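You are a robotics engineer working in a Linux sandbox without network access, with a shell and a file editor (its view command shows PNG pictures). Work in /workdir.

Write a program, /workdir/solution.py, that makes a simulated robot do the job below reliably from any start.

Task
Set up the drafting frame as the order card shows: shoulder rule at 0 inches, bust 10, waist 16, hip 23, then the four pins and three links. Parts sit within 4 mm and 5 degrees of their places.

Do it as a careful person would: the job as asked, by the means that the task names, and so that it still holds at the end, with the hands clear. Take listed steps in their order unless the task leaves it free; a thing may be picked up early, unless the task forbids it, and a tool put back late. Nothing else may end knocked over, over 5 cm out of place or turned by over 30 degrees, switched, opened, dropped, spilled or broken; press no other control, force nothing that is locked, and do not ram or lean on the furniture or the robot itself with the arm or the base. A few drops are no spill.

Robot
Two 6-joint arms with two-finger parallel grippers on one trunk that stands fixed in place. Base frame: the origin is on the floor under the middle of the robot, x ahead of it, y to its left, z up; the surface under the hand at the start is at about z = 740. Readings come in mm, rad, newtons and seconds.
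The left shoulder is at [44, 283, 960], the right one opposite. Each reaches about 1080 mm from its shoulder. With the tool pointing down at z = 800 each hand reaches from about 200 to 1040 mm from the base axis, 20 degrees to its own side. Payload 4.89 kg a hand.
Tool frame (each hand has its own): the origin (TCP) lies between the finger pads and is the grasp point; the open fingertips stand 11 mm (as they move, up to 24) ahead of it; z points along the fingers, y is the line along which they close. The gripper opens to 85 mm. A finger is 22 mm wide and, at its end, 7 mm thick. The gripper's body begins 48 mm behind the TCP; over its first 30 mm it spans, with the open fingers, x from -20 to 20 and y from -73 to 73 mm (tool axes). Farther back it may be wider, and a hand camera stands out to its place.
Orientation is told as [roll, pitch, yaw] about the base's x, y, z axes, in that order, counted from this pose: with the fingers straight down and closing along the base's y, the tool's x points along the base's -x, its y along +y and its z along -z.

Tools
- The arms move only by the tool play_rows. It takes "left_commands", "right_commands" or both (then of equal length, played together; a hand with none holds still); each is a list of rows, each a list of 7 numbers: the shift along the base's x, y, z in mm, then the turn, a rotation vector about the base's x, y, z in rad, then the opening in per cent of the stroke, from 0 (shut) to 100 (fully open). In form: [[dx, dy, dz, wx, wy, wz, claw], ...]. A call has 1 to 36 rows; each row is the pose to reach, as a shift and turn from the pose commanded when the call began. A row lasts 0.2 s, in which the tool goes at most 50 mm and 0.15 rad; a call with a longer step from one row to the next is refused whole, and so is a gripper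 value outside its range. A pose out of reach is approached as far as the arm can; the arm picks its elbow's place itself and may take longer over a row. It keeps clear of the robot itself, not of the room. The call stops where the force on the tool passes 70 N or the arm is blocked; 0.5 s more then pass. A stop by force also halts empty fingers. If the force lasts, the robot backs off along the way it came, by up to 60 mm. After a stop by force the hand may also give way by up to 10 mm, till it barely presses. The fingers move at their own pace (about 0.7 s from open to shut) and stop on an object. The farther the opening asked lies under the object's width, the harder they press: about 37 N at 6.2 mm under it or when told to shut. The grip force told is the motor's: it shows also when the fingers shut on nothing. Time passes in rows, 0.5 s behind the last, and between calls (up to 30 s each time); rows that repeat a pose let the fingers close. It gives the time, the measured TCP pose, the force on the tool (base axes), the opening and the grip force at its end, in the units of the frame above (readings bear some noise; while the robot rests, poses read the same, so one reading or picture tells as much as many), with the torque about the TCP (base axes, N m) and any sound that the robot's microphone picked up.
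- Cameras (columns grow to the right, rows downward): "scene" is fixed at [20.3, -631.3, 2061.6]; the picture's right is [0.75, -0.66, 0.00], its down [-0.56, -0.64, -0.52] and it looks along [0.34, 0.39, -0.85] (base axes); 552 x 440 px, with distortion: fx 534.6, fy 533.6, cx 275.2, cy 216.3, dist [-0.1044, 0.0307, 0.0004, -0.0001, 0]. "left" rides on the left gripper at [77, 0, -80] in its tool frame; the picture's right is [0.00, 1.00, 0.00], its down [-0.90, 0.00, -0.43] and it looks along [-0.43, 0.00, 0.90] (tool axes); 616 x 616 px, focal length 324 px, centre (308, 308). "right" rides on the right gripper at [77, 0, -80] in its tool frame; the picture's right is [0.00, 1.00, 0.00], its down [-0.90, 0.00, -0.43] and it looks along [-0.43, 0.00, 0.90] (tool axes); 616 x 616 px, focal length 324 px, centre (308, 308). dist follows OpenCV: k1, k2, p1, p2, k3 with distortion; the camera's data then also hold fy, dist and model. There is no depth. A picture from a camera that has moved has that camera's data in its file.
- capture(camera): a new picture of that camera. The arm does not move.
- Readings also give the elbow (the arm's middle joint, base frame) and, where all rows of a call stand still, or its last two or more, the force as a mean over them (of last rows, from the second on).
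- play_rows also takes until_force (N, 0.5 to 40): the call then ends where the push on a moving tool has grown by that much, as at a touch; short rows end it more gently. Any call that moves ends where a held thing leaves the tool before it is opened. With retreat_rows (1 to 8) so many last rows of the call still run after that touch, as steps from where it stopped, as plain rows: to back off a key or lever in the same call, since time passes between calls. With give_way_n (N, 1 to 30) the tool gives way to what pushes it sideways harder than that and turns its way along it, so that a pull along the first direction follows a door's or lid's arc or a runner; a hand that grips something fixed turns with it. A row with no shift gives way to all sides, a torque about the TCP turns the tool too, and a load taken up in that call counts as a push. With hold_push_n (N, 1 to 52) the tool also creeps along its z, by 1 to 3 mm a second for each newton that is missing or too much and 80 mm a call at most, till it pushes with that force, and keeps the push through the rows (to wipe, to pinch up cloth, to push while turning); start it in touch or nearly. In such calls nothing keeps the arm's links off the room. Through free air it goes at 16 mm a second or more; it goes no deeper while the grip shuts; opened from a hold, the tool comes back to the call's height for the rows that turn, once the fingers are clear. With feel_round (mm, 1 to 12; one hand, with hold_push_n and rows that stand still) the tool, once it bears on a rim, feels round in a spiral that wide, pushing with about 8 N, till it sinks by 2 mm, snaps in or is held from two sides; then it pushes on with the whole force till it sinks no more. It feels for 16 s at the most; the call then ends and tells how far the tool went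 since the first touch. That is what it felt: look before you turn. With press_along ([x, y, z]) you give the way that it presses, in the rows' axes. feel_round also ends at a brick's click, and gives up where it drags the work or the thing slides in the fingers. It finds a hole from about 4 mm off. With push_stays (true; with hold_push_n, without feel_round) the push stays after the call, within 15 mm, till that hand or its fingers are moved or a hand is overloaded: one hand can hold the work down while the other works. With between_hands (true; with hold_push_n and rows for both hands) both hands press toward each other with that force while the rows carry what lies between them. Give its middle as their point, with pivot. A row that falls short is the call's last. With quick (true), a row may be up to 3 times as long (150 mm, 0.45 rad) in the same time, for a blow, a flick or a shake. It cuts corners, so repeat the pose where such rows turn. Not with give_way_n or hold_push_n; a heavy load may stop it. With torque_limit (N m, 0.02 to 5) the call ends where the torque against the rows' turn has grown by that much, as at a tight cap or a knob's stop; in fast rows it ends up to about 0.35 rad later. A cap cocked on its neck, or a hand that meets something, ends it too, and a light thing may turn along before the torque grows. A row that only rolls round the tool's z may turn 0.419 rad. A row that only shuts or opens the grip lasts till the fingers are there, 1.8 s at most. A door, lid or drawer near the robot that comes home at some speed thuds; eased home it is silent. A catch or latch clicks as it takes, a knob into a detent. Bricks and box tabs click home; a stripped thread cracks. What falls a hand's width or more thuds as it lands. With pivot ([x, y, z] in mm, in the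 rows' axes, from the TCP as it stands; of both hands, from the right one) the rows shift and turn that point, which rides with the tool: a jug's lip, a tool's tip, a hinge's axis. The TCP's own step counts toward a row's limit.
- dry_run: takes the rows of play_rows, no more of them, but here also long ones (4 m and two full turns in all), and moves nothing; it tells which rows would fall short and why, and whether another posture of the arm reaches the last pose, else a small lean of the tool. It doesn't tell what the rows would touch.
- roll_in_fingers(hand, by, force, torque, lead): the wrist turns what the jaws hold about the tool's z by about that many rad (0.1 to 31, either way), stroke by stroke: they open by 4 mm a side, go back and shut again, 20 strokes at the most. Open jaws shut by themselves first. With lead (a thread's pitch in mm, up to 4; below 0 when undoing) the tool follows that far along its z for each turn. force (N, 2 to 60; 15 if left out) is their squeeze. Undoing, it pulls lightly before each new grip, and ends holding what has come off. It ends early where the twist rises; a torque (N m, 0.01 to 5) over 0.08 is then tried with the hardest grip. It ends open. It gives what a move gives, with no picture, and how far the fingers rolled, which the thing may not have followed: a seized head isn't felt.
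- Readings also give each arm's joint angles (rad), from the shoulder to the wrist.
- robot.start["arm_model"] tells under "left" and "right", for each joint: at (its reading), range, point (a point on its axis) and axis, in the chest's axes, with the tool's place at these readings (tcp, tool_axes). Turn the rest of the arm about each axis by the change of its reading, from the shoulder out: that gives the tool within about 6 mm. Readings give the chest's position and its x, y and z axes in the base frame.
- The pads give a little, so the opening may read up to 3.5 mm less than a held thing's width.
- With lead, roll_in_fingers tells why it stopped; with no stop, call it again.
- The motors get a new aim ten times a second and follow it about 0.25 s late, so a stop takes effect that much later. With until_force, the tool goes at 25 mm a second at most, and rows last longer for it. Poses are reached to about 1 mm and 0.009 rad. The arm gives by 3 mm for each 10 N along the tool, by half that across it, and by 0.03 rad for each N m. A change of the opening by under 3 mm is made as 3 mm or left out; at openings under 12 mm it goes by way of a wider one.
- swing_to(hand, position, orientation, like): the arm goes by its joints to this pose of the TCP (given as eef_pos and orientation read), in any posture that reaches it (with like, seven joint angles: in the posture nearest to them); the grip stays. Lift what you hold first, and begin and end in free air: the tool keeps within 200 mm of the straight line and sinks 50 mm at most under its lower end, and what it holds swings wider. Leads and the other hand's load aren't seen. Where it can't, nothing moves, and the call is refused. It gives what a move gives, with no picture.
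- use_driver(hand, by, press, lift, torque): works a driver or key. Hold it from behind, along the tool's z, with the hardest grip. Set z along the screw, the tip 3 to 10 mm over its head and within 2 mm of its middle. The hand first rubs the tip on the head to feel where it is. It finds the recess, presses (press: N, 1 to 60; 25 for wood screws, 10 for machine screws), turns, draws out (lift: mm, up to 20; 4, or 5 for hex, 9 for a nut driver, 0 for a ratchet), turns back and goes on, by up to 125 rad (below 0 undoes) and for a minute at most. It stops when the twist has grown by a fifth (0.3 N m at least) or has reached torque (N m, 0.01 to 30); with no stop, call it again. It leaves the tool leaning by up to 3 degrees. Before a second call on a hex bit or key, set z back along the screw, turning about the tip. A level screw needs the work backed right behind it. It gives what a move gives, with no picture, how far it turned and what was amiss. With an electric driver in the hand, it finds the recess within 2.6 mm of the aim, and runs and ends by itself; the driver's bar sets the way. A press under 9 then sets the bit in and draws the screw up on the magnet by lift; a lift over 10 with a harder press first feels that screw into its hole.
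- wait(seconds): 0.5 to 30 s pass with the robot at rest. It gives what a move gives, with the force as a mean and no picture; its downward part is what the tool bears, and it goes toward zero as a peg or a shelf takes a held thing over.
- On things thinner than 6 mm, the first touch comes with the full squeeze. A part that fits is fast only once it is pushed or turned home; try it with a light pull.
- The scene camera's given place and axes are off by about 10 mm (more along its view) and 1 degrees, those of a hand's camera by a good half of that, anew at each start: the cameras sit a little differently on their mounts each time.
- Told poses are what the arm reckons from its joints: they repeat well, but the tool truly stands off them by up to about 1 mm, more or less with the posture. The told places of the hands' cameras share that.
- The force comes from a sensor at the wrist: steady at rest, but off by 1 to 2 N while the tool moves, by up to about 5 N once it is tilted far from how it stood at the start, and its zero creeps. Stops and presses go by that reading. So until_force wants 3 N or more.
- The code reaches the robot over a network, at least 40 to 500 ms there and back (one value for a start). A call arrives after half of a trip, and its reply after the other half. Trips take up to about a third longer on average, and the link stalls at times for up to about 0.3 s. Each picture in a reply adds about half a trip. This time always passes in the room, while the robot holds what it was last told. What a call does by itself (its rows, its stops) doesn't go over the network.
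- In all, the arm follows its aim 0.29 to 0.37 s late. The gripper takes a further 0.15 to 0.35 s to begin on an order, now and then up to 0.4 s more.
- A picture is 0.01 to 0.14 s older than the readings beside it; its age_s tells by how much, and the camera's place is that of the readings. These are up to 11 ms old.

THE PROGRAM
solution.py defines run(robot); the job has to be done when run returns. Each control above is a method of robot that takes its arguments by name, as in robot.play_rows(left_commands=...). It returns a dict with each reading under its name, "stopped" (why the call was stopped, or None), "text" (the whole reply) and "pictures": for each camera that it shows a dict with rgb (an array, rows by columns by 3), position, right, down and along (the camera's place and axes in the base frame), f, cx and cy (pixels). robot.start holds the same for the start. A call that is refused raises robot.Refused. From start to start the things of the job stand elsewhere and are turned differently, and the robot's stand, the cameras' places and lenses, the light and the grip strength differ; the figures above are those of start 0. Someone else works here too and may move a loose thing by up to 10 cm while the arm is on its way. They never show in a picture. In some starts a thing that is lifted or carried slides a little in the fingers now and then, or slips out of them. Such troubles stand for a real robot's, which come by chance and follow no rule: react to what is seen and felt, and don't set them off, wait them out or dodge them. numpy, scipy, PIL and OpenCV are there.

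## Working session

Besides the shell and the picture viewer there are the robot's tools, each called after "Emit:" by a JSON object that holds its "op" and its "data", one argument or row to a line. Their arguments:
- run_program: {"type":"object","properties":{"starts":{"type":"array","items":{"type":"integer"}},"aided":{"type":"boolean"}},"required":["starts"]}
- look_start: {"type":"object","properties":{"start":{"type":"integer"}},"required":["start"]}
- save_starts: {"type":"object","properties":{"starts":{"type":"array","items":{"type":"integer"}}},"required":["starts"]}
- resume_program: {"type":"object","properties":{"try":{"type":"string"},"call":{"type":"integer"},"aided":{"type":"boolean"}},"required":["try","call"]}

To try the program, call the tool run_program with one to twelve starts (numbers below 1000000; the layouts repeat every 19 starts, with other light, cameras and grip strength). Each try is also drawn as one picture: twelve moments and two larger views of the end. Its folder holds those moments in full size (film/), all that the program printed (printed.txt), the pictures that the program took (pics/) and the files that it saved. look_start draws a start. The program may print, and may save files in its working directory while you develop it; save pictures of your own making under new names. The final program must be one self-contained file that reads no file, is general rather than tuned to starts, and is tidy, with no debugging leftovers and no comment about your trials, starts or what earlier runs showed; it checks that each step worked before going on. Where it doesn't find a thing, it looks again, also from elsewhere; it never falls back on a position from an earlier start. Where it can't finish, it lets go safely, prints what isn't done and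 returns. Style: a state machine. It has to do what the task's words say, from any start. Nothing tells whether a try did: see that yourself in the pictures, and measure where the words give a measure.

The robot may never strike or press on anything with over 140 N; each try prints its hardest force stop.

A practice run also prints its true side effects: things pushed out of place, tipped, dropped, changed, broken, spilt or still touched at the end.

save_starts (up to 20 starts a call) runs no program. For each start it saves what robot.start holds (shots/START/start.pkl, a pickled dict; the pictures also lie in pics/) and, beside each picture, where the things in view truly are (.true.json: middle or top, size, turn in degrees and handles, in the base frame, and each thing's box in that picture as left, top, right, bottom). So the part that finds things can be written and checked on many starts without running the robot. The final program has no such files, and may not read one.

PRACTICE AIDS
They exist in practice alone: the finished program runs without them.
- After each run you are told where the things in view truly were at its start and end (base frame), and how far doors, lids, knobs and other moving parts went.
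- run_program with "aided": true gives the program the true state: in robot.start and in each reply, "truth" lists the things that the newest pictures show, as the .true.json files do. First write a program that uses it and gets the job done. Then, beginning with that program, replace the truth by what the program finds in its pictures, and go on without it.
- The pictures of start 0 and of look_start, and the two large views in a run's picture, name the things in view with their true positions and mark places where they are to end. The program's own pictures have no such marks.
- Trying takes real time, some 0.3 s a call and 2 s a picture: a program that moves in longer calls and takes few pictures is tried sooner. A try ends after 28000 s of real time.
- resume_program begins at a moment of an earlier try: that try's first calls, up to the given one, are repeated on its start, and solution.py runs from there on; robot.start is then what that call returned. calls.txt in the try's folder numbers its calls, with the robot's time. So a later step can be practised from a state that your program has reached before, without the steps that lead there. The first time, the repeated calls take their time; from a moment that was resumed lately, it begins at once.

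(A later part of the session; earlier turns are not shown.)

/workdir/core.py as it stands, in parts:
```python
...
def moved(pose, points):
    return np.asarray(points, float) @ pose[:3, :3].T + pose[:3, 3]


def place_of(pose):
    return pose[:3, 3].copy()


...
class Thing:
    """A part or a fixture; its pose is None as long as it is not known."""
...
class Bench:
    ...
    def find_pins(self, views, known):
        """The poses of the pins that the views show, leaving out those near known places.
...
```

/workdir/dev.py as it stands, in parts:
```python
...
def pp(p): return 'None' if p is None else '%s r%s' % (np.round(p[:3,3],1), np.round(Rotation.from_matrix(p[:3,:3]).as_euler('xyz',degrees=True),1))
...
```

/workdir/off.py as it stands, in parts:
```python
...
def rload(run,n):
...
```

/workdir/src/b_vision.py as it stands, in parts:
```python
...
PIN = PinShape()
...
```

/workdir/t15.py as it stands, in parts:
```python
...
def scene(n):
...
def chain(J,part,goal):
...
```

```bash
cd /workdir && cat src/f_job.py
```

```text
# ------------------------------------------------------------------ the job

class State(Enum):
    SURVEY = auto()
    CALIBRATE = auto()
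    CHOOSE = auto()
    FIND = auto()
    PLAN = auto()
    APPROACH = auto()
    GRASP = auto()
    CARRY = auto()
    ALIGN = auto()
    LOWER = auto()
    RELEASE = auto()
    VERIFY = auto()
    STRAIGHTEN = auto()
    INSPECT = auto()
    RECOVER = auto()
    FINISH = auto()


class Mishap(Exception):
    """A step did not go as it should."""


class Step:
    """One line of the order card.  A pin's step takes whichever pin is best to get."""

    def __init__(self, name, kind, rules, part, site):
        self.name, self.kind, self.rules, self.part, self.site = f"{name} {kind}", kind, rules, part, site
        self.done = False
        self.mishaps = 0


# The views from which a camera is calibrated: range, yaw, lean and roll.
CALIBRATION_VIEWS = ((190, -1.3, 0.3, 0.0), (190, -0.5, 0.2, -0.3), (230, 0.0, 0.45, 0.0), (140, 0.0, 0.0, 0.0),
                     (190, 0.0, 0.1, 0.0), (260, 0.6, 0.3, 0.3), (190, 1.3, 0.3, 0.0))
# How far to one side a part is aimed in each try to put it in.
SIDESTEPS = (0.0, 0.0, 1.6, -1.6, 3.0, -3.0)
MOST_MISHAPS = 12
MOST_PINCHES = 4
MOST_SKEW = 2.2
HOVER = 6.0


class Job:
    def __init__(self, robot):
        self.robot = robot
        self.troubles = (Mishap, robot.Refused, np.linalg.LinAlgError, cv2.error)
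        self.bench = Bench()
        self.arms = {side: Arm(robot, side) for side in ("right", "left")}
        self.planner = Planner(self.bench, self.arms)
        self.arm = self.arms["left"]
        self.steps = [Step(name, "rule", {name}, rule, functools.partial(self.rule_site, name))
                      for name, rule in self.bench.rules.items()]
        self.steps += [Step(name, "pin", {name}, None, functools.partial(self.pin_site, name))
                       for name in self.bench.rules]
        self.steps += [Step(name, "link", set(ends[:2]), self.bench.links[name],
                            functools.partial(self.link_site, *ends)) for name, *ends in LINK_ORDER]
        self.step = self.part = self.move = self.held = self.target = self.last_seen = None
        self.final = self.inspected = False
        self.shunned, self.doubts = [], []
        self.pinches = dict.fromkeys(self.bench.rules, 0)
        self.tries = self.other_mishaps = 0

    def run(self):
        state = State.SURVEY
        while state:
            try:
                state = getattr(self, state.name.lower())()
            except self.troubles as trouble:
                print(f"{self.step.name if self.step else state.name.lower()}: {trouble}")
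                state = State.RECOVER

    # Where the parts belong

    def rule_site(self, name):
        within = shift(STUD_X[0] - RULE_STUD_HOLES[0], station_y(RULE_INCHES[name]), RULE_SIZE[2] / 2)
        return Site(self.bench.board.pose @ within, self.bench.board, STUD_HEIGHT)

    def pin_site(self, name):
        rule = self.bench.rules[name]
        return Site(rule.pose @ shift(PIN_PLACES[name], 0, RULE_SIZE[2] / 2 + PIN_COLLAR),
                    rule, PIN_SHORT - PIN_COLLAR)

    def link_site(self, first, second, layer):
        start, end = (place_of(self.pin_site(name).pose) for name in (first, second))
        pose = shift(*(start + end) / 2) @ spin("z", np.arctan2(*(end - start)[1::-1]))
        return Site(raised(pose, PIN_COLLAR + (layer + 0.5) * LINK_HEIGHT), None,
                    PIN_LONG - PIN_COLLAR - layer * LINK_HEIGHT)

    def skew(self, name):
        """How far the play on the studs has let a rule's pin hole swing aside."""
        rule = self.bench.rules[name]
        if not rule.placed:
            return 0.0
        return abs(moved(inverse(self.rule_site(name).pose) @ rule.pose, (PIN_PLACES[name], 0, 0))[1])

    def rule_to_straighten(self):
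        return next((name for name, count in self.pinches.items()
                     if count < MOST_PINCHES and self.skew(name) > MOST_SKEW), None)

    # Moving and looking

    def check(self, stopped):
        if stopped:
            raise Mishap(stopped)

    def travel(self, goal):
        carried = (self.part, self.held) if self.held is not None else ()
        way = self.planner.route(self.arm, goal, *carried)
        if way is None:
            raise Mishap("no free way")
        self.check(self.arm.follow(way, *((28.0, 0.1) if carried else ())))

    def descend(self, tool):
        """Feel the way in with open fingers, from a pose behind that of the grip."""
        arm = self.arm
        self.check(arm.go(tool @ shift(z=-38)))
        if arm.feel(tool, 6):
            if distance(arm.pose(), tool) > 3:
                raise Mishap("the fingers met something on the way down")
            arm.go(placed_at(tool, place_of(arm.pose())) @ shift(z=-1))

    def park(self):
        self.travel(placed_at(DOWN, self.arm.base + (300, 220 * self.arm.sign, 20)))

    def use(self, arm):
        """Change arms.  They measure a little differently, so all poses go along with the board's."""
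        change = np.eye(4)
        if arm is not self.arm:
            self.park()
            self.arm = arm
            if arm.board is not None:
                change = arm.board @ inverse(self.bench.board.pose)
                for thing in self.bench.things():
                    thing.pose = None if thing.pose is None else change @ thing.pose
        return change

    def look_at(self, target, range_, *angles):
        """A list with the view of a target, or an empty one where the arm cannot get there."""
        pose = self.arm.view_pose(np.asarray(target), range_, *angles)
        if pose is None or self.planner.route(self.arm, pose) is None:
            return []
        self.arm.opening = FULL_GAP
        self.travel(pose)
        return [self.arm.look()]

    def look_across(self, target):
        """A slanting view of a target, at right angles to the hand's present one."""
        yaw = self.arm.yaw_and_tilt(self.arm.pose())[0]
        outward = np.arctan2(*(target - self.arm.base)[1::-1])
        return self.look_at(target, 190, yaw + np.pi / 2 * (1 if yaw < outward else -1), 12 * DEGREE)

    def views_of(self, spot):
        """Views of a place from two sides, taken by the nearer arm."""
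        self.use(max(self.arms.values(), key=lambda arm: 150 * (arm is self.arm)
                     - np.linalg.norm(arm.base[:2] - spot[:2])))
        spot = np.array([*spot[:2], self.bench.table() + 15])
        return [view for way in (1, -1) for view in self.look_at(spot + way * np.array([-65, 55, 0]), 270)]

    # Measuring

    def measure_held(self, view):
        """Find how the part sits between the fingers; it may have slid or turned on the pads.

        One picture tells little of depth.  So a rule or link is taken to keep its depth, and a pin
        that is carried upright to slide mostly downward, unless the part has clearly turned.
        """
        if not -4.5 < self.arm.gap() - self.move.grip.width < 2:
            raise Mishap("the part is not between the fingers")
        tool, part = self.arm.pose(), self.part
        guess = tool @ self.held
        if part.kind == "pin":
            aside = np.cross(tool[:3, 1], place_of(guess) - view.eye)
            x, _, z = (aside * (1, 1, 8 if self.move.grip.for_fitting else 1)) @ tool[:3, :3]
            pivot = placed_at(tool @ spin("y", np.arctan2(-z, x)), place_of(guess))
            kept, loose = (2, 0.5, 0.03, 0.005, 0.004, 0.005), (4, 0.5, 0.4, 0.005, 0.15, 0.005)
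            slides, turns = (0, -4, 4), (0, -0.3, 0.3, -0.6, 0.6)
        else:
            pivot = tool @ shift(z=fingertip(self.move.grip.width) - 4)
            kept, loose = (3, 0.5, 0.3, 0.01, 0.02, 0.01), (5, 0.5, 2, 0.02, 0.05, 0.01)
            slides, turns = (0, -10, 10, -20, 20), (0, -0.1, 0.1, -0.2, 0.2)
        blockers, evidence = self.bench.blockers([part]), part.shape.evidence
        best = fit(part.shape, [view], guess, kept, 3, blockers, pivot)
        if evidence(best) < 0.6:
            others = [fit(part.shape, [view], pivot @ shift(x) @ spin("y", turn) @ inverse(pivot) @ guess,
                          loose, 4, blockers, pivot) for x in slides for turn in turns]
            other = max((found for found in others if distance(found.pose, guess) < 24), key=evidence, default=best)
            if evidence(other) > evidence(best) + (0.15 if part.kind == "pin" else 0.22):
                best = other
        if evidence(best) > 0.8 * part.shape.enough:
            self.held = inverse(tool) @ best.pose
        elif self.move.site.entry:
            raise Mishap("the part cannot be made out in the hand")

    def site_in(self, views, pose):
        """A site's pose put right by where the views show the thing that it lies on."""
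        site, part = self.move.site, self.part
        if not site.entry:
            return pose
        points = moved(pose, key_points(part))
        point = points[np.argmin(np.linalg.norm(points - views[0].eye, axis=1))]
        anchor = site.anchor or min(self.bench.rules.values(),
                                    key=lambda rule: abs(moved(inverse(rule.pose), point)[1]))
        blockers = self.bench.part_boxes([anchor, part])
        blockers += part.shape.boxes(pose if self.held is None else self.arm.pose() @ self.held)
        found = fit(anchor.shape, views, anchor.pose, (2, 2, 0.7, 0.003, 0.003, 0.006), 6, blockers,
                    pivot=placed_at(anchor.pose, point))
        if found.seen() < 25 or found.support() < 0.4:
            raise Mishap(f"the {anchor.name} is not where it was")
        change = found.pose @ inverse(anchor.pose)
        if part.kind == "rule":
            return levelled(change @ pose)
        return shift(*(moved(change, point) - point)) @ pose

    def note_skew(self, name, views):
        """Take note of how a rule is turned on its studs, if the views show that."""
        rule, middle = self.bench.rules[name], shift(np.mean(RULE_STUD_HOLES))
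        studs = self.rule_site(name).pose @ middle
        found = self.bench.refit(rule, views, rule.pose, (1, 1, 0.7, 0.003, 0.003, 0.02), 7, pivot=studs)
        if found.seen() > 60 and found.support() > 0.5:
            x, y, _ = moved(inverse(studs) @ found.pose, (PIN_PLACES[name], 0, 0))
            rule.pose = studs @ spin("z", np.arctan2(y, x)) @ inverse(middle)
            for step in self.steps:
                if step.done and step.kind != "rule" and name in step.rules:
                    step.part.pose = step.site().pose

    def is_seated(self, part, views, goal):
        """Whether a part fits the views on its seat, and no better above it."""
        evidence, aside = part.shape.evidence, 0.5 if part.kind == "pin" else 2.0
        down, free = (self.bench.refit(part, views, goal, (aside, aside, rise, rise / 150, rise / 100, 0.01), 4)
                      for rise in (0.1, 3.0))
        found = free if evidence(free) > evidence(down) + 0.06 else down
        beside, above = misfit(part, found.pose, goal)
        return evidence(found) > 0.45 and beside < 2.5 and abs(above) < 3.3

    def tool_at_target(self):
        """The tool's pose that puts the part on its target, as it now sits in the fingers."""
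        tool, grip = self.target @ inverse(self.held), self.move.grip
        if not self.planner.can_put(self.arm, self.part, raised(tool, grip.short), grip.width):
            raise Mishap("it sits too much askew in the fingers")
        return tool

    def sidestep(self, pose):
        """The aim of the present try: aside from a pose in the way that the pictures tell least about."""
        side, tool = SIDESTEPS[self.tries], self.arm.pose()
        if self.part.kind == "link":
            near, far = key_points(self.part)
            return pose @ shift(near[0]) @ spin("z", side / (far[0] - near[0])) @ shift(-near[0])
        return shift(*(0.8 * side * unit(tool[:3, 0] * (1, 1, 0)))) @ pose

    # The states

    def survey(self):
        """Find the board roughly, by its cloth."""
        views = [View(self.robot.start["pictures"][side], FULL_GAP) for side in self.arms]
        self.use(self.arms["right"])
        for x, y in ((700, 0), (620, -250), (620, 200), (800, -100)):
            views += self.look_at((x, y, NOMINAL_TABLE), 430, 0.0, 0.0)
            self.bench.board.pose = self.bench.spot_cloth(views)
            if self.bench.board.pose is not None:
                return State.CALIBRATE
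        raise Mishap("the board was not found")

    def calibrate(self):
        """Find how each hand's camera sits, and where that arm sees the board."""
        waiting = [arm for arm in self.arms.values() if arm.board is None]
        if not waiting:
            return State.CHOOSE
        self.use(waiting[0])
        arm, board = self.arm, self.bench.board.pose
        spot = moved(board, (10 + 15 * self.other_mishaps, 140 * arm.sign, 0))
        views = [view for angles in CALIBRATION_VIEWS for view in self.look_at(spot, *angles)]
        arm.correction, spot[2], error = calibrate(views, spot)
        if error > 0.8:
            raise Mishap("the camera could not be calibrated")
        views += self.look_at(moved(board, (-110, 240 * arm.sign, 0)), 200)
        arm.board = self.bench.find_board(views, placed_at(board, (*place_of(board)[:2], spot[2])))
        if arm.board is None:
            raise Mishap("the board's scale was not found")
        self.bench.board.pose = arm.board
        return State.CALIBRATE

    def choose(self):
        """Take up the next line of the order card; the frame is inspected before and after the links."""
        self.step = self.part = self.move = self.last_seen = None
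        self.shunned = []
        waiting = [step for step in self.steps if not step.done]
        if self.rule_to_straighten():
            return State.STRAIGHTEN
        if not self.inspected and len(waiting) in (0, len(LINK_ORDER)):
            return State.INSPECT
        if not waiting:
            return State.FINISH
        self.step, self.inspected = waiting[0], False
        return State.PLAN if self.candidates() else State.FIND

    def candidates(self):
        parts = self.bench.pins if self.step.kind == "pin" else [self.step.part]
        return [part for part in parts if part.pose is not None and not part.placed]

    def find(self):
        """Look where the part was last seen, then where such parts lie, then all over the table."""
        board = self.bench.board.pose
        home = moved(board, (0, 480, 0) if self.step.kind == "rule" else (-20, -490, 0))
        first = home if self.last_seen is None else self.last_seen
        others = [moved(board, (x, y, 0)) for x in (-140, 90) for y in range(-750, 751, 250)]
        others.sort(key=lambda spot: np.linalg.norm(spot - first))
        for spot in [first] + [home] * (first is not home) + others:
            views = self.views_of(spot)
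            if views:
                self.bench.update(views, spot)
            if self.candidates():
                return State.PLAN
        self.step.mishaps += MOST_MISHAPS // 2
        raise Mishap("it was not found")

    def plan(self):
        """Choose the part, the arm, the grip, and the place to bring it to."""
        goal = self.step.site()
        parts = sorted(self.candidates(), key=lambda part: -abs(part.pose[2, 2]))
        plans = []
        for part in parts:
            self.part, self.last_seen = part, place_of(part.pose)
            if not plans or abs(part.pose[2, 2]) > 0.7:
                plans += [(move, part) for move in [self.planner.plan(part, goal, self.shunned)] if move]
        if not plans:
            raise Mishap("there is no way to take it to its place")
        self.move, self.part = min(plans, key=lambda plan: plan[0].cost + 0.5 * (plan[0].arm is not self.arm))
        self.final, self.last_seen = self.move.site is goal, place_of(self.part.pose)
        change = self.use(self.move.arm)
        self.move = self.move._replace(pick=change @ self.move.pick, place=change @ self.move.place)
        return State.APPROACH

    def approach(self):
        """Come close, and see whether the part is still there."""
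        arm, part, grip = self.arm, self.part, self.move.grip
        arm.opening = grip.gap
        self.travel(self.move.pick @ grip.pose @ shift(z=-48))
        found = self.bench.refit_at_rest(part, [arm.look()], part.pose, 5)
        if part.shape.evidence(found) < part.shape.enough:
            raise Mishap("it is no longer where it was")
        change = found.pose @ inverse(part.pose)
        far = distance(found.pose, part.pose) > 3
        part.pose = found.pose
        if far:
            return State.PLAN
        self.move = self.move._replace(pick=change @ self.move.pick)
        return State.GRASP

    def grasp(self):
        arm, part, grip = self.arm, self.part, self.move.grip
        self.descend(self.move.pick @ grip.pose)
        arm.set_gap(0)
        if not -4.5 < arm.gap() - grip.width < 2:
            raise Mishap("the fingers did not close on it")
        self.held, part.pose = inverse(arm.pose()) @ self.move.pick, None
        self.held[1, 3] = inverse(grip.pose)[1, 3]
        self.check(arm.go(raised(arm.commanded(), 26), speed=8))
        self.measure_held(arm.look())
        self.tries = 0
        return State.CARRY

    def carry(self):
        self.target = self.move.place
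        self.travel(raised(self.tool_at_target(), self.move.site.entry + HOVER + 4))
        return State.ALIGN

    def align(self):
        """Bring the part over its site, going by pictures that show both."""
        arm, site = self.arm, self.move.site
        for look in range(5):
            view = arm.look()
            self.measure_held(view)
            self.target = self.sidestep(self.site_in([view], self.move.place))
            hover = raised(self.target, site.entry + HOVER)
            beside, above = misfit(self.part, arm.pose() @ self.held, hover)
            tilt = np.linalg.norm(turn_between(arm.pose() @ self.held, hover))
            if not site.entry or (beside < 0.6 + 0.15 * look and abs(above) < 5 and tilt < 0.03):
                return State.LOWER
            self.check(arm.settle(raised(self.tool_at_target(), site.entry + HOVER),
                                  moved(self.held, key_points(self.part)), 0.5))
        raise Mishap("it could not be brought over its place")

    def lower(self):
        """Lower the part until it bears, and see how deep it has gone.

        A pin that has missed stands on the rim of its hole, which tells how far it is from the camera.
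        """
        arm, site = self.arm, self.move.site
        height = (arm.pose() @ self.held)[2, 3] - self.target[2, 3]
        start = arm.commanded()
        arm.go(raised(start, -height - 2), speed=2.5, until_force=6)
        view = arm.look()
        self.measure_held(view)
        beside, above = misfit(self.part, arm.pose() @ self.held, self.target)
        allowed = (0.3 + 0.05 * self.tries) * site.entry + 0.5 * self.move.grip.short
        if not site.entry or (above < allowed and beside < 3.5):
            return State.RELEASE
        if self.part.kind == "pin" and abs(above - site.entry) < 4:
            self.held = inverse(arm.pose()) @ along_sight(view, arm.pose() @ self.held, site.entry - above)
        self.tries += 1
        arm.go(start, speed=8)
        if self.tries == len(SIDESTEPS):
            raise Mishap("it does not go in")
        return State.ALIGN

    def release(self):
        """Stop pressing, so that the fingers drag nothing along, then open and draw back."""
        arm = self.arm
        self.part.pose, self.held = arm.pose() @ self.held, None
        self.last_seen = place_of(self.part.pose)
        arm.go(raised(arm.commanded(), max(arm.pose()[2, 3] - arm.commanded()[2, 3], 0) + 1.2))
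        arm.set_gap(self.move.grip.gap)
        arm.go(raised(arm.commanded(), 50), speed=15)
        return State.VERIFY

    def verify(self):
        """See that the part lies on its site; in doubt, look from a second side."""
        part, views = self.part, [self.arm.look()]
        if not self.move.site.entry:
            found = self.bench.refit_at_rest(part, views, part.pose, 5)
            if part.shape.evidence(found) < part.shape.enough:
                raise Mishap("it does not lie where it was put")
            part.pose = found.pose
            return State.PLAN
        seat = self.move.place
        if not self.is_seated(part, views, self.site_in(views, seat)):
            views += self.look_across(place_of(seat))
            if not self.is_seated(part, views, self.site_in(views, seat)):
                raise Mishap("it is not seated")
        part.pose = seat
        if not self.final:
            return State.PLAN
        self.step.part, self.step.done, part.placed = part, True, True
        for name in self.step.rules:
            self.note_skew(name, views)
        return State.CHOOSE

    def straighten(self):
        """Close the fingers round a rule that has swung on its studs, which pushes it back into line."""
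        name = self.rule_to_straighten()
        self.pinches[name] += 1
        pinch = self.planner.pinch(self.bench.rules[name], self.rule_site(name).pose, name)
        if pinch is None:
            raise Mishap(f"the {name} rule cannot be reached")
        arm, grip = pinch
        self.use(arm)
        tool = self.rule_site(name).pose @ grip.pose
        arm.opening = grip.gap
        self.travel(tool @ shift(z=-48))
        self.descend(tool)
        arm.set_gap(grip.width - 3)
        arm.set_gap(grip.gap)
        arm.go(raised(arm.commanded(), 50), speed=15)
        self.note_skew(name, [arm.look()])
        return State.CHOOSE

    def inspect(self):
        """Look over the frame.  A part that is amiss is put in anew, unless another one lies on it."""
        self.inspected, self.doubts = True, []
        amiss = []
        for side in (self.arm.sign, -self.arm.sign):
            views = self.views_of(moved(self.bench.board.pose, (70, 165 * side, 0)))
            for step in self.steps:
                if not (views and step.done and side * moved(inverse(self.bench.board.pose),
                                                             place_of(step.part.pose))[1] > 0):
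                    continue
                if step.kind == "rule":
                    self.note_skew(*step.rules, views)
                if not (step.kind == "pin" and self.bears_others(step)
                        or self.is_seated(step.part, views, step.part.pose)
                        or self.is_seated(step.part, self.look_across(place_of(step.part.pose))
                                          + views, step.part.pose)):
                    amiss.append(step)
        for step in sorted(amiss, key=self.steps.index, reverse=True):
            step.mishaps += 1
            if self.bears_others(step) or step.mishaps > MOST_MISHAPS:
                self.doubts.append(f"the {step.name} may not be seated")
            else:
                step.done, step.part.placed, step.part.pose = False, False, None
        return State.CHOOSE

    def bears_others(self, step):
        return any(other.done and other.rules & step.rules for other in self.steps[self.steps.index(step) + 1:])

    def recover(self):
        """After a mishap: get the hand free and empty, and look for the part anew."""
        try:
            self.free_hand()
        except self.troubles as trouble:
            print(f"recover: {trouble}")
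        self.held = None
        if self.step is None:
            self.other_mishaps += 1
            if self.other_mishaps > MOST_MISHAPS // 2:
                return State.FINISH
            return State.SURVEY if self.bench.board.pose is None else State.CALIBRATE
        if self.move is not None:
            self.shunned.append((self.move.arm.side, self.move.grip.pose))
        if self.part is not None:
            self.part.pose = None
        self.part = self.move = None
        self.step.mishaps += 1
        return State.FINISH if self.step.mishaps > MOST_MISHAPS else State.FIND

    def free_hand(self):
        """Put a held part back where it was taken, or else down where it is; then open and rise."""
        arm = self.arm
        if self.held is not None and arm.gap() > 1.5:
            tool = self.move.pick @ self.move.grip.pose
            sunk = (moved(self.move.pick, outline_points(self.part))[:, 2].min()
                    - moved(tool @ self.held, outline_points(self.part))[:, 2].min())
            way = self.planner.route(arm, raised(tool, 24 + max(sunk, 0)), self.part, self.held)
            if way:
                arm.follow(way, 28.0, 0.1)
            if arm.gap() > 1.5:
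                arm.go(raised(arm.commanded(), -100), speed=4, until_force=5)
                arm.go(raised(arm.commanded(), 1.2))
        if self.held is not None:
            self.last_seen = place_of(arm.pose() @ self.held)
        if arm.opening < arm.gap() + 2:
            arm.set_gap(min(max(arm.gap(), LINK_WIDTH) + 10, FULL_GAP))
        arm.go(raised(arm.commanded(), max(self.bench.table() + 110 - arm.commanded()[2, 3], 1)), speed=15)

    def finish(self):
        """Take the hand away and tell what is left undone."""
        try:
            self.park()
        except self.troubles as trouble:
            print(f"The arm stays where it is: {trouble}")
        left = [step.name for step in self.steps if not step.done] + self.doubts
        left += [f"the {name} rule lies askew" for name in self.bench.rules if self.skew(name) > 4]
        print("Not done: " + ", ".join(left) if left else "The drafting frame is set up.")


def run(robot):
    Job(robot).run()
```

```bash
cd /workdir && cat dev.py build.py off.py t12.py t13.py t15.py t18.py mis.sh ln.sh; ls runs
```

```text
# ======================= DEV HOOKS
import pickle, time, os, traceback
np.set_printoptions(suppress=True, linewidth=220, precision=2)
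def pp(p): return 'None' if p is None else '%s r%s' % (np.round(p[:3,3],1), np.round(Rotation.from_matrix(p[:3,:3]).as_euler('xyz',degrees=True),1))
DEV = dict(n=0, truth=None, fits=[], job=None, stop=None)
_look = Arm.look
def look(self):
    robot = self.robot
    class R:
        def capture(s, camera):
            r = robot.capture(camera=camera); DEV['truth'] = r.get('truth'); DEV['pic'] = r['pictures'][camera]; return r
    self.robot = R()
    try: v = _look(self)
    finally: self.robot = robot
    DEV['n'] += 1; v.n = DEV['n']; job = DEV['job']
    pic = {k: x for k, x in DEV['pic'].items() if k != 'rgb'}
    pic['jpg'] = cv2.imencode('.png', DEV['pic']['rgb'])[1]
    pickle.dump(dict(pic=pic, told=v.told, corr=self.correction, gap=v.gap, tool=self.pose(), truth=DEV['truth'], side=self.side, state=DEV.get('state'),
                     step=job.step and job.step.name, held=job.held, part=job.part and job.part.name, target=job.target,
                     things=[(t.name, t.pose, t.placed) for t in job.bench.things()]), open('v%03d.pkl' % v.n, 'wb'))
    print('   [view %d %s]' % (v.n, self.side))
    return v
Arm.look = look
_play = Arm.play
def play(self, poses, **o):
    r = _play(self, poses, **o)
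    e = inverse(self.commanded()) @ self.pose()
    if r or o or DEV.get('state') in ('ALIGN', 'LOWER', 'GRASP', 'PRESS'):
        print('    play n=%d %s -> %s t=%.0f tcp %s err %s %s F %s gap %.1f' % (len(poses), o or '', r, self.reading['t'], np.round(place_of(self.pose()), 1), np.round(place_of(self.pose()) - place_of(poses[-1]), 1),
              np.round(1000 * turn_between(poses[-1], self.pose())), np.array(self.reading[self.side + '_contact_force']), self.gap()))
    return r
Arm.play = play
def fs(F): return ' '.join('%s:%d/%.2f' % (n, F.seen(n), F.support(n)) for n in np.unique(F.names))
_fit = fit
def fit(shape, views, *a, **k):
    F = _fit(shape, views, *a, **k); DEV['fits'].append((shape, views, F)); return F
def truth_of(name, near):
    key = {'pin': 'width pin', 'board': 'drafting board', 'rule tray': 'rule board', 'link tray': 'link board'}.get(name, name)
    c = [t for t in DEV['truth'] or [] if key in t['name']]
    if not c or near is None: return ''
    t = min(c, key=lambda t: np.linalg.norm(np.array(t['centre']) - near[:3, 3]))
    return 'TRUE %s turn %s tilt %s' % (t['centre'], t.get('yaw'), t.get('tilt'))
def wrap(cls, name, after):
    f = getattr(cls, name)
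    def g(self, *a, **k):
        DEV['fits'] = []; t = time.process_time(); r = 'EXC'
        try:
            r = f(self, *a, **k); return r
        finally:
            try: after(self, r, time.process_time() - t, *a)
            except Exception: traceback.print_exc()
    setattr(cls, name, g)
def best(): return DEV['fits'][0][2]
wrap(Job, 'measure_held', lambda s, r, t, v: print('    held', r or '', pp(inverse(s.move.grip.pose) @ inverse(s.held) if 0 else s.move.grip.pose @ s.held), '| world', pp(s.arm.pose() @ s.held), '|', DEV['fits'] and fs(best()), DEV['fits'] and '%d/%.2f' % (len(DEV['fits']), max(s.part.shape.evidence(x[2]) for x in DEV['fits'])), truth_of(s.part.name, s.arm.pose() @ s.held)))
wrap(Job, 'site_in', lambda s, r, t, v, p: DEV['fits'] and print('    site', 'EXC' if isinstance(r, str) else pp(inverse(p) @ r), fs(best())))
_misfit = misfit
def misfit(part, a, b):
    r = _misfit(part, a, b); print('    misfit', np.round(r, 2), pp(inverse(b) @ a)); return r
wrap(Job, 'note_skew', lambda s, r, t, n, v: print('    skew', n, '%.1f' % s.skew(n)))
def upd(s, r, t, *a):
    print('    update %.1fs' % t)
    for x in s.things():
        if x.pose is not None and not x.placed: print('      ', x.name, pp(x.pose), x.pose[:3, 2] if x.kind == 'pin' else '', truth_of(x.name, x.pose))
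wrap(Bench, 'update', upd)
wrap(Planner, 'plan', lambda s, r, t, part, *a: print('    plan %.1fs' % t, part.name, r if r is None or isinstance(r, str) else 'cost %.1f %s grip %s gap %d pick %s place %s entry %s' % (r.cost, r.arm.side, pp(r.grip.pose), r.grip.gap, pp(r.pick), pp(r.place), r.site.entry)))
_calibrate = calibrate
def calibrate(v, s):
    r = _calibrate(v, s); print('    calib', len(v), pp(r[0]), r[1:]); return r
wrap(Bench, 'find_board', lambda s, r, t, *a: print('    board', pp(r), truth_of('board', r)))
_refit = Bench.refit
def refit(self, part, views, *a, **k):
    F = _refit(self, part, views, *a, **k)
    if DEV.get('state') in ('APPROACH', 'VERIFY', 'INSPECT', 'STRAIGHTEN'): print('    refit', part.name, pp(F.pose), fs(F), truth_of(part.name, F.pose))
    return F
Bench.refit = refit
for st in State:
    if hasattr(Job, st.name.lower()):
        def mk(st, f):
            def g(self):
                DEV['state'] = st.name
                print('%s %s t=%.0f' % (st.name, self.step.name if self.step and st is not State.CHOOSE else '', self.arm.reading['t']))
                return f(self)
            return g
        setattr(Job, st.name.lower(), mk(st, getattr(Job, st.name.lower())))
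def run(robot):
    DEV['job'] = job = Job(robot)
    t = time.time()
    try: job.run()
    except Exception: print(traceback.format_exc())
    print('real', time.time() - t, 'cpu', time.process_time())
import sys,glob
src=''.join(open(f).read().rstrip('\n')+'\n\n' for f in sorted(glob.glob('/workdir/src/[a-y]_*.py'))).rstrip('\n')+'\n'
open('/workdir/core.py','w').write(src)
if len(sys.argv)>1:
    tail=''.join(open(f).read() for f in sys.argv[1:] if f!='final')
    open('/workdir/solution.py','w').write(src+tail)
import pickle,json,glob,cv2,numpy as np,time
import core as C
from core import *
from mont import mont
np.set_printoptions(suppress=True,linewidth=200,precision=2)
HE=pickle.load(open('tmp/he0.pkl','rb'))
def vload(f,side,corr=True):
    d=pickle.load(open(f,'rb')); v=View(d['pic'],d['r'].get(side+'_finger_gap',85.)); v.rgb=d['pic']['rgb']
    if corr: v.remount(twist(HE[side][:6]))
    return v
def draw(view,shape,pose,im=None,k=1,col=(0,255,0)):
    if im is None: im=cv2.resize(np.ascontiguousarray(view.image.astype(np.uint8)[:,:,::-1]),None,fx=k,fy=k,interpolation=cv2.INTER_CUBIC)
    for e in shape.edges(view,pose):
        if len(e.points)==0: continue
        px,d=view.project(moved(pose,e.points))
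        for (u,v),dd in zip(px,d):
            if dd>10: cv2.circle(im,(int(round((u+.5)*k-.5)),int(round((v+.5)*k-.5))),0,col,-1)
    return im
def pp(p): return '%s rpy %s'%(np.round(p[:3,3],1),np.round(Rotation.from_matrix(p[:3,:3]).as_euler('xyz',degrees=True),2))
def rload(run,n):
    if not run.startswith('runs'): run=sorted(glob.glob('runs/%s*'%run))[0]
    d=pickle.load(open('%s/v%03d.pkl'%(run,n),'rb')); pic=dict(d['pic']); pic['rgb']=cv2.imdecode(pic['jpg'],1)
    v=View(pic,d['gap']); v.told=d['told']; v.remount(d['corr']); v.d=d; v.rgb=pic['rgb']
    B=Bench(); named={t.name:t for t in B.things()}
    for name,pose,placed in d['things']:
        if name=='pin': t=Thing('pin','pin',PIN); B.pins.append(t)
        else: t=named[name]
        t.pose,t.placed=pose,placed
    v.B=B
    return v
def shape_of(B,name): return PIN if name=='pin' else next(t.shape for t in B.things() if t.name==name)
from off import *
import sys
def fs(F): return ' '.join('%s:%d/%.2f' % (n, F.seen(n), F.support(n)) for n in np.unique(F.names))
vs=[rload(sys.argv[1],int(n)) for n in sys.argv[2:4]]; B=vs[0].B; B.pins=[p for p in B.pins if p.placed]
golds=[B.gold_in(v) for v in vs]; counted=[v.open&(is_glare(v.image)<.5) for v in vs]
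def likeness(pose):
    common, joint = np.sum([silhouette_overlap(*each, pose) for each in zip(vs, golds, counted)], axis=0)
    return common / max(joint, 1)
ims=[]
for v,gold in zip(vs,golds):
    thickness = cv2.distanceTransform(gold, cv2.DIST_L2, 3)
    count, labels, stats, middles = cv2.connectedComponentsWithStats(gold)
    for label in 1 + np.flatnonzero(stats[1:, cv2.CC_STAT_AREA] > 60):
        spot = v.on_level(middles[label], B.table() + 20); scale = v.focal / v.project(spot)[1]
        th=thickness[labels == label].max() / scale
        print(spot,scale,th)
        if th<3 or th>15: continue
        guesses = sorted(B.pin_guesses(v, middles[label]), key=likeness, reverse=True)
        fits = [fit(PIN, vs, guess, pin_spread(guess, 2.0), 3.5, B.blockers(B.pins)) for guess in guesses[:4]]
        for F in fits: print('   ',pp(F.pose),'%.2f %.2f'%(likeness(F.pose),PIN.evidence(F)),fs(F))
        F=max(fits, key=lambda item: likeness(item.pose) + PIN.evidence(item))
        for w,g in zip(vs,golds):
            k=6; im=draw(w,PIN,F.pose,k=k,col=(255,0,0)); c=(w.project(moved(F.pose,[0,0,7]))[0]*k)
            ims.append(cv2.getRectSubPix(im,(380,380),(float(c[0]),float(c[1]))))
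            ims.append(cv2.getRectSubPix(cv2.resize(np.dstack([g*255,g*255,255*(w.open&(is_glare(w.image)<.5)).astype(np.uint8)]),None,fx=k,fy=k),(380,380),(float(c[0]),float(c[1]))))
mont(ims,'tmp/m.png',4)
# pin benchmark over saved runs
from off import *
import sys,re
def fs(F): return ' '.join('%s:%d/%.2f' % (n, F.seen(n), F.support(n)) for n in np.unique(F.names))
def tru(v): return [t for t in v.d['truth'] or [] if 'width pin' in t['name']]
def err(v,p):
    c=moved(p,(0,0,7)); T=tru(v)
    if not T: return np.full(3,99.)
    return min((c-t['centre'] for t in T),key=np.linalg.norm)
runs=sorted(glob.glob('runs/'+(sys.argv[1] if len(sys.argv)>1 else '00[67]')+'*'))
for run in runs:
    txt=open(run+'/printed.txt').read(); A=[];H=[]
    for f in sorted(glob.glob(run+'/v*.pkl')):
        d=pickle.load(open(f,'rb')); n=int(f[-7:-4])
        if d['part']!='pin': continue
        if d['state']=='APPROACH':
            v=rload(run,n); pin=min([p for p in v.B.pins if p.pose is not None],key=lambda p:np.linalg.norm(place_of(p.pose)-moved(d['tool'],(0,0,65))))
            F=v.B.refit_at_rest(pin,[v],pin.pose,5); A.append('%d:%.2f%s'%(n,PIN.evidence(F),'L' if abs(pin.pose[2,2])<.5 else ''))
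        if d['state'] in('ALIGN','LOWER') and d['held'] is not None:
            v=rload(run,n); g=d['tool']@d['held']
            F=fit(PIN,[v],g,(1,.5,1,.005,.005,.005),3,v.B.blockers([])); H.append(PIN.evidence(F))
    print(run,'approach',' '.join(A)); print('   held',np.round(np.percentile(H,(0,25,50,100)),2) if H else '')
    out=[]
    for m in list(re.finditer(r'\[view (\d+) \w+\]\n   \[view (\d+) \w+\]\n    update',txt))[:12]:
        vs=[rload(run,int(n)) for n in m.groups()]
        B=vs[0].B; B.pins=[p for p in B.pins if p.placed]; known=[place_of(p.pose) for p in B.pins]
        if B.link_tray.pose is None and vs[0].eye[1]<0: B.find_tray(B.link_tray,vs,moved(B.board.pose,(-20,-490,0)))
        ps=B.find_pins(vs,known)
        want=[t for t in tru(vs[1]) if all(np.linalg.norm(t['centre']-k)>15 for k in known) and any(v.sees(np.array([t['centre']]))[0] and np.linalg.norm(v.eye-t['centre'])<420 for v in vs)]
        out.append('%s:%d/%d(%s)'%(m.group(1),len(ps),len(want),','.join('%.0f'%np.linalg.norm(err(vs[1],p)) for p in ps)))
    print('   find',' '.join(out))
# planner on the true layouts
from off import *
import sys
class R: Refused=KeyError
def scene(n):
    r=R(); r.start=pickle.load(open('shots/%d/start.pkl'%n,'rb')); J=Job(r); B=J.bench
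    T=json.load(open('shots/%d/pics/000_scene.true.json'%n)); T=T if isinstance(T,list) else T['things']
    for t in T:
        c=np.array(t['centre'],float); y=np.radians(t['yaw']); nm=t['name']
        if nm=='drafting board': B.board.pose=shift(*c)@spin('z',y+np.pi/2)
        elif nm=='rule board': B.rule_tray.pose=shift(*c)@spin('z',y+np.pi/2)
        elif nm=='link board': B.link_tray.pose=shift(*c)@spin('z',y+np.pi/2)
        elif nm.endswith('rule'): B.rules[nm.split()[1]].pose=shift(*c)@spin('z',y+np.pi/2)
        elif nm.endswith('link'): B.links[nm.split()[0]].pose=shift(*c)@shift(z=.5)@spin('z',y)
        elif 'pin' in nm:
            p=shift(*c)@(spin('z',y-np.pi/2)@spin('y',np.pi/2) if t['tilt']>45 else shift(z=.5))@shift(z=-7)
            B.pins.append(Thing('pin','pin',PIN,p))
    return J
def chain(J,part,goal):
    out=[]
    for k in range(4):
        t=time.time(); m=J.planner.plan(part,goal)
        if m is None: out.append('NONE'); break
        g=m.grip
        out.append('%s%.1f(%s%.0fs)'%(m.arm.side[0],m.cost,'' if g.for_fitting else 'w%d,'%g.width,time.time()-t))
        part.pose=m.place
        if m.site is goal: break
    return '>'.join(out)
if __name__=='__main__':
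  for n in map(int,sys.argv[1:]):
    J=scene(n); B=J.bench; out=[]
    for s in J.steps:
        part=s.part or sorted([p for p in B.pins if not p.placed],key=lambda p:-abs(p.pose[2,2]))[0]
        out.append(s.name[:2]+s.kind[0]+':'+chain(J,part,s.site())); part.pose=s.site().pose; part.placed=True
    print(n,len(B.pins),' '.join(out),flush=True)
from t15 import *
J=scene(2); a=J.arms['right']
res=pickle.load(open('runs/008_start2/probe.pkl','rb'))
print('allowed but fails', [(np.round(t[:3,3]),round(a.spare_reach(t))) for near,t,p,x in res if 'body' in x and a.spare_reach(t)>0], 'ok share', np.mean([a.spare_reach(t)>6 for near,t,p,x in res if near and 'every' in x]))
rng=np.random.default_rng(int(sys.argv[1]))
for k in range(30):
    n=int(rng.integers(19)); J=scene(n); B=J.bench
    for s in J.steps[:4]: s.part.pose=s.site().pose; s.part.placed=True
    pin=B.pins[0]; pin.pose=None
    while True:
        p=moved(B.board.pose,(rng.uniform(-200,200),rng.uniform(-680,330),0)); z=B.floor_under(p[None])[0]
        pose=shift(p[0],p[1],z+8)@spin('z',rng.uniform(0,6.3))@spin('y',np.pi/2)
        if depth_outside(B.supports(),moved(pose,outline_points(pin))).min()>-.01 and z<775: break
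    pin.pose=pose; s=J.steps[4+int(rng.integers(4))]
    print(n,np.round(moved(inverse(B.board.pose),place_of(pose))),s.name,chain(J,pin,s.site()),flush=True)
#!/bin/bash
# mis.sh run : mishaps, plans and retries
for d in runs/$1*; do echo "== $d"; grep -nE "^[a-z][a-z ]*: |^STRAIGHTEN|^Not done|^The |Traceback|Error|TOUCH|force on the tool" $d/printed.txt | sed 's/stopped in row \([0-9]*\) ([a-z]* hand): the force on the tool changed[^=]*t=/TOUCH\1 t=/; s/  */ /g' | cut -c1-${W:-170} | uniq -f1 | head -${N:-30}; done
#!/bin/bash
# ln.sh run from to (line numbers)
f=$(ls -d runs/$1*|head -1)/printed.txt
sed -n "$2,$3p" $f | grep -vE "play n=[0-9]*  -> None|^ +(board|rule tray|link tray|(long|medium|short) link) \[" | sed 's/stopped in row \([0-9]*\) ([a-z]* hand): the force on the tool changed[^=]*t=/TOUCH\1 t=/; s/  */ /g; s/\[ /[/g; s/TRUE/T/; s/-0\. /0 /g; s/\. / /g; s/\.\]/]/g; s/\.0,/,/g; s/\.0\]/]/g' | cut -c1-${W:-200}
002_start0
003_start0
004_start0
005_start0
006_start0
007_start1
007_start2
007_start3
007_start9
008_start2
009_start10
009_start2
009_start3
009_start4
009_start5
009_start6
009_start7
009_start8
```

```bash
cd /workdir && python3 build.py dev.py && cat > t19.py <<'E'
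from off import *
import sys
from t15 import scene, chain
vs=[rload('009_start2',n) for n in (45,46)]
B=vs[0].B; B.pins=[p for p in B.pins if p.placed]; known=[place_of(p.pose) for p in B.pins]
t=time.time(); ps=B.find_pins(vs,known); print(time.time()-t)
for p in ps: print(moved(p,(0,0,7)), p[:3,2], np.degrees(np.arccos(p[2,2])))
print([ (t['centre'],t['tilt'],t['yaw']) for t in vs[1].d['truth'] if 'width pin' in t['name']])
J=scene(2); J.bench=B; J.planner.bench=B
for s in J.steps[:4]: s.part=B.rules[s.name.split()[0]]
print(vs[0].d['step'])
step=[s for s in J.steps if s.name==vs[0].d['step']][0]
B.pins+=[Thing('pin','pin',PIN,p) for p in ps]
for pin in B.pins:
    if not pin.placed: print(pp(pin.pose),chain(J,pin,step.site()))
E
python3 t19.py; (python3 t13.py 009 > tmp/t13.out 2>&1 &) ; python3 t15.py 0 1 2 3 4 5 6 7 8 9 10 11 12 13 14 15 16 17 18
```

```text
0.9150192737579346
[ 651.13 -214.62  767.13] [-0.55  0.54 -0.63] 129.39866465159486
[([410.0, -461.0, 748.0], 90, -91.0), ([554.0, -510.0, 761.0], 0, -4.0), ([624.0, -511.0, 761.0], 0, -105.0), ([652.0, -215.0, 769.0], 130, -7.0)]
shoulder pin
[ 655.  -218.4  771.6] rpy [175.39  50.45 -50.19] r19.7(w16,7s)>r10.6(w16,5s)>l0.4(0s)
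0 4 shr:l0.2(0s) bur:l0.6(0s) war:l0.5(0s) hir:l0.9(0s) shp:r4.9(1s) bup:r1.3(0s) wap:r0.4(0s) hip:r10.5(w16,4s)>r0.3(0s) lol:r1.5(0s) mel:r0.5(0s) shl:r0.5(0s)
1 4 shr:l0.2(0s) bur:l2.1(0s) war:l0.5(0s) hir:l0.9(0s) shp:l3.6(0s) bup:r1.7(0s) wap:r0.4(0s) hip:r10.9(w16,3s)>r0.3(0s) lol:l2.2(0s) mel:r1.5(0s) shl:r0.5(0s)
2 4 shr:l0.2(0s) bur:l0.6(0s) war:l0.5(0s) hir:l0.9(0s) shp:r3.4(0s) bup:r0.8(0s) wap:r0.4(0s) hip:r16.6(w16,8s)>r10.2(w16,5s)>r0.1(0s) lol:l1.7(0s) mel:r0.5(0s) shl:r0.5(0s)
3 4 shr:l0.2(0s) bur:l1.3(0s) war:l0.5(0s) hir:l7.3(0s)>r0.6(0s) shp:r4.0(0s) bup:r1.6(0s) wap:r11.1(w16,3s)>r0.5(0s) hip:r10.5(w16,2s)>r0.3(0s) lol:r7.0(0s)>l0.5(0s) mel:r0.5(0s) shl:r0.5(0s)
4 4 shr:l0.2(0s) bur:l0.6(0s) war:l0.5(0s) hir:l7.3(0s)>r0.6(0s) shp:r2.7(0s) bup:r0.8(0s) wap:r0.5(0s) hip:r0.3(0s) lol:r1.5(0s) mel:r0.5(0s) shl:r0.5(0s)
5 4 shr:l0.2(0s) bur:l0.6(0s) war:l0.5(0s) hir:l7.3(0s)>r0.6(0s) shp:r3.3(0s) bup:r1.5(0s) wap:r0.5(0s) hip:r0.3(0s) lol:r3.3(0s) mel:r0.5(0s) shl:r0.5(0s)
6 4 shr:l0.2(0s) bur:l0.6(0s) war:l0.6(0s) hir:l7.3(0s)>r0.6(0s) shp:r2.3(0s) bup:r0.6(0s) wap:r1.2(0s) hip:r0.3(0s) lol:r1.2(0s) mel:r0.4(0s) shl:r0.5(0s)
7 4 shr:l0.2(0s) bur:l0.6(0s) war:l0.5(0s) hir:l0.9(0s) shp:r4.6(1s) bup:r1.3(0s) wap:r2.2(0s) hip:r10.6(w16,3s)>r0.3(0s) lol:l3.0(0s) mel:r0.5(0s) shl:r0.5(0s)
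8 4 shr:l0.2(0s) bur:l0.6(0s) war:l0.6(0s) hir:l7.3(0s)>r0.6(0s) shp:r2.4(0s) bup:r0.6(0s) wap:r0.4(0s) hip:r11.1(w16,4s)>r0.3(0s) lol:r0.9(0s) mel:r0.5(0s) shl:r0.5(0s)
9 4 shr:l0.2(0s) bur:l0.6(0s) war:l0.5(0s) hir:l7.3(0s)>r0.6(0s) shp:r7.1(3s)>l0.3(0s) bup:r2.4(0s) wap:r0.5(0s) hip:r0.6(0s) lol:r7.0(0s)>l0.5(0s) mel:r0.5(0s) shl:r1.5(0s)
10 4 shr:l0.2(0s) bur:l0.6(0s) war:l0.5(0s) hir:l1.4(0s) shp:r3.6(0s) bup:r1.1(0s) wap:r12.5(w16,3s)>r0.2(0s) hip:r10.5(w16,3s)>r0.3(0s) lol:r2.9(0s) mel:r0.5(0s) shl:r0.5(0s)
11 4 shr:l0.2(0s) bur:l0.6(0s) war:l7.0(0s)>r0.4(0s) hir:l7.3(0s)>r0.6(0s) shp:r7.8(3s)>l1.3(0s) bup:r2.4(0s) wap:r0.4(0s) hip:r12.0(w16,3s)>r1.3(0s) lol:r8.4(0s)>l1.7(0s) mel:r0.9(0s) shl:r1.6(0s)
12 4 shr:l0.2(0s) bur:l1.7(0s) war:l0.5(0s) hir:l1.7(0s) shp:r6.8(3s)>l0.3(0s) bup:r1.8(0s) wap:r11.0(w16,3s)>r0.4(0s) hip:r10.9(w16,2s)>r0.3(0s) lol:r7.0(0s)>l0.5(0s) mel:r0.5(0s) shl:r1.0(0s)
13 4 shr:l0.2(0s) bur:l1.6(0s) war:l1.3(0s) hir:l7.3(0s)>r0.6(0s) shp:r3.3(0s) bup:r1.6(0s) wap:r0.4(0s) hip:r10.5(w16,3s)>r0.3(0s) lol:r4.7(0s) mel:r0.5(0s) shl:r0.5(0s)
14 4 shr:l0.2(0s) bur:l0.6(0s) war:l0.5(0s) hir:l0.9(0s) shp:r6.8(3s)>l0.3(0s) bup:r1.7(0s) wap:r11.1(w16,3s)>r0.5(0s) hip:r11.0(w16,3s)>r0.3(0s) lol:l2.6(0s) mel:r0.5(0s) shl:r0.5(0s)
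15 4 shr:l0.2(0s) bur:l0.6(0s) war:l0.5(0s) hir:l1.3(0s) shp:r7.5(3s)>l0.3(0s) bup:r2.2(0s) wap:r0.4(0s) hip:r0.3(0s) lol:r7.1(0s)>l0.6(0s) mel:r0.5(0s) shl:r1.1(0s)
16 4 shr:l0.2(0s) bur:l0.6(0s) war:l0.5(0s) hir:l2.9(0s) shp:r7.3(3s)>l0.8(0s) bup:r3.0(1s) wap:r0.4(0s) hip:r11.2(w16,3s)>r0.4(0s) lol:r7.1(0s)>l0.6(0s) mel:r0.5(0s) shl:r1.9(0s)
17 4 shr:l0.1(0s) bur:l0.6(0s) war:l1.3(0s) hir:l7.3(0s)>r0.6(0s) shp:r4.1(1s) bup:r1.6(0s) wap:r0.4(0s) hip:r10.5(w16,3s)>r0.3(0s) lol:r7.0(0s)>l0.5(0s) mel:r0.5(0s) shl:r0.5(0s)
18 4 shr:l0.2(0s) bur:l0.6(0s) war:l0.6(0s) hir:l7.3(0s)>r0.6(0s) shp:r2.7(0s) bup:r1.6(0s) wap:r0.5(0s) hip:r10.5(w16,3s)>r0.3(0s) lol:r1.7(0s) mel:r0.5(0s) shl:r0.5(0s)
```

```bash
cd /workdir && sleep 200; cat tmp/t13.out | cut -c1-260
```

```text
runs/009_start10 approach 47:0.95 53:0.99 59:0.94 65:0.82L 70:0.66L 75:0.98 80:0.93L 86:0.99
   held [0.2  0.81 0.92 1.  ]
   find 18:0/0() 37:0/0() 45:4/4(1,1,1,1) 57:2/2(1,1)
runs/009_start2 approach 43:0.92 47:0.98 53:0.99 59:0.61L 60:0.83L 65:0.81L 70:0.99 75:0.57L 84:0.81L 89:0.74L 95:0.73
   held [0.52 0.77 0.83 0.99]
   find 18:0/0() 41:4/4(0,1,1,1) 45:1/1(2) 82:1/1(1)
runs/009_start3 approach 49:0.85 55:1.00 61:0.10L 64:0.85L 71:0.94 78:0.84L 82:0.77L 87:0.61L 92:0.79
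   held [0.69 0.81 0.93 1.  ]
   find 18:0/0() 47:4/3(95,1,1,1) 62:1/1(1) 80:1/1(1) 115:0/0() 120:0/0() 130:0/0()
runs/009_start4 approach 51:0.92 57:0.95 62:0.99 67:0.99
   held [0.79 0.81 0.87 0.96]
   find 18:0/0() 49:4/4(1,1,1,2)
runs/009_start5 approach 49:0.91 55:0.99 61:1.00 67:0.99
   held [0.79 0.82 0.91 0.97]
   find 18:0/0() 47:4/4(1,1,1,1) 78:0/0() 80:0/0()
runs/009_start6 approach 50:0.99 56:0.99 62:0.99 67:1.00
   held [0.82 0.9  0.94 0.99]
   find 18:0/0() 48:4/4(2,2,2,2)
runs/009_start7 approach 48:0.90 54:0.99 60:0.97 66:0.85L 72:1.00
   held [0.77 0.82 0.87 1.  ]
   find 18:0/0() 32:0/0() 46:4/3(53,1,1,1) 89:0/0() 91:0/0() 100:0/0()
runs/009_start8 approach 51:0.93 56:0.98 61:0.95 67:0.83L 73:0.97
   held [0.8  0.88 0.94 1.  ]
   find 18:0/0() 49:4/4(1,1,1,1)
```

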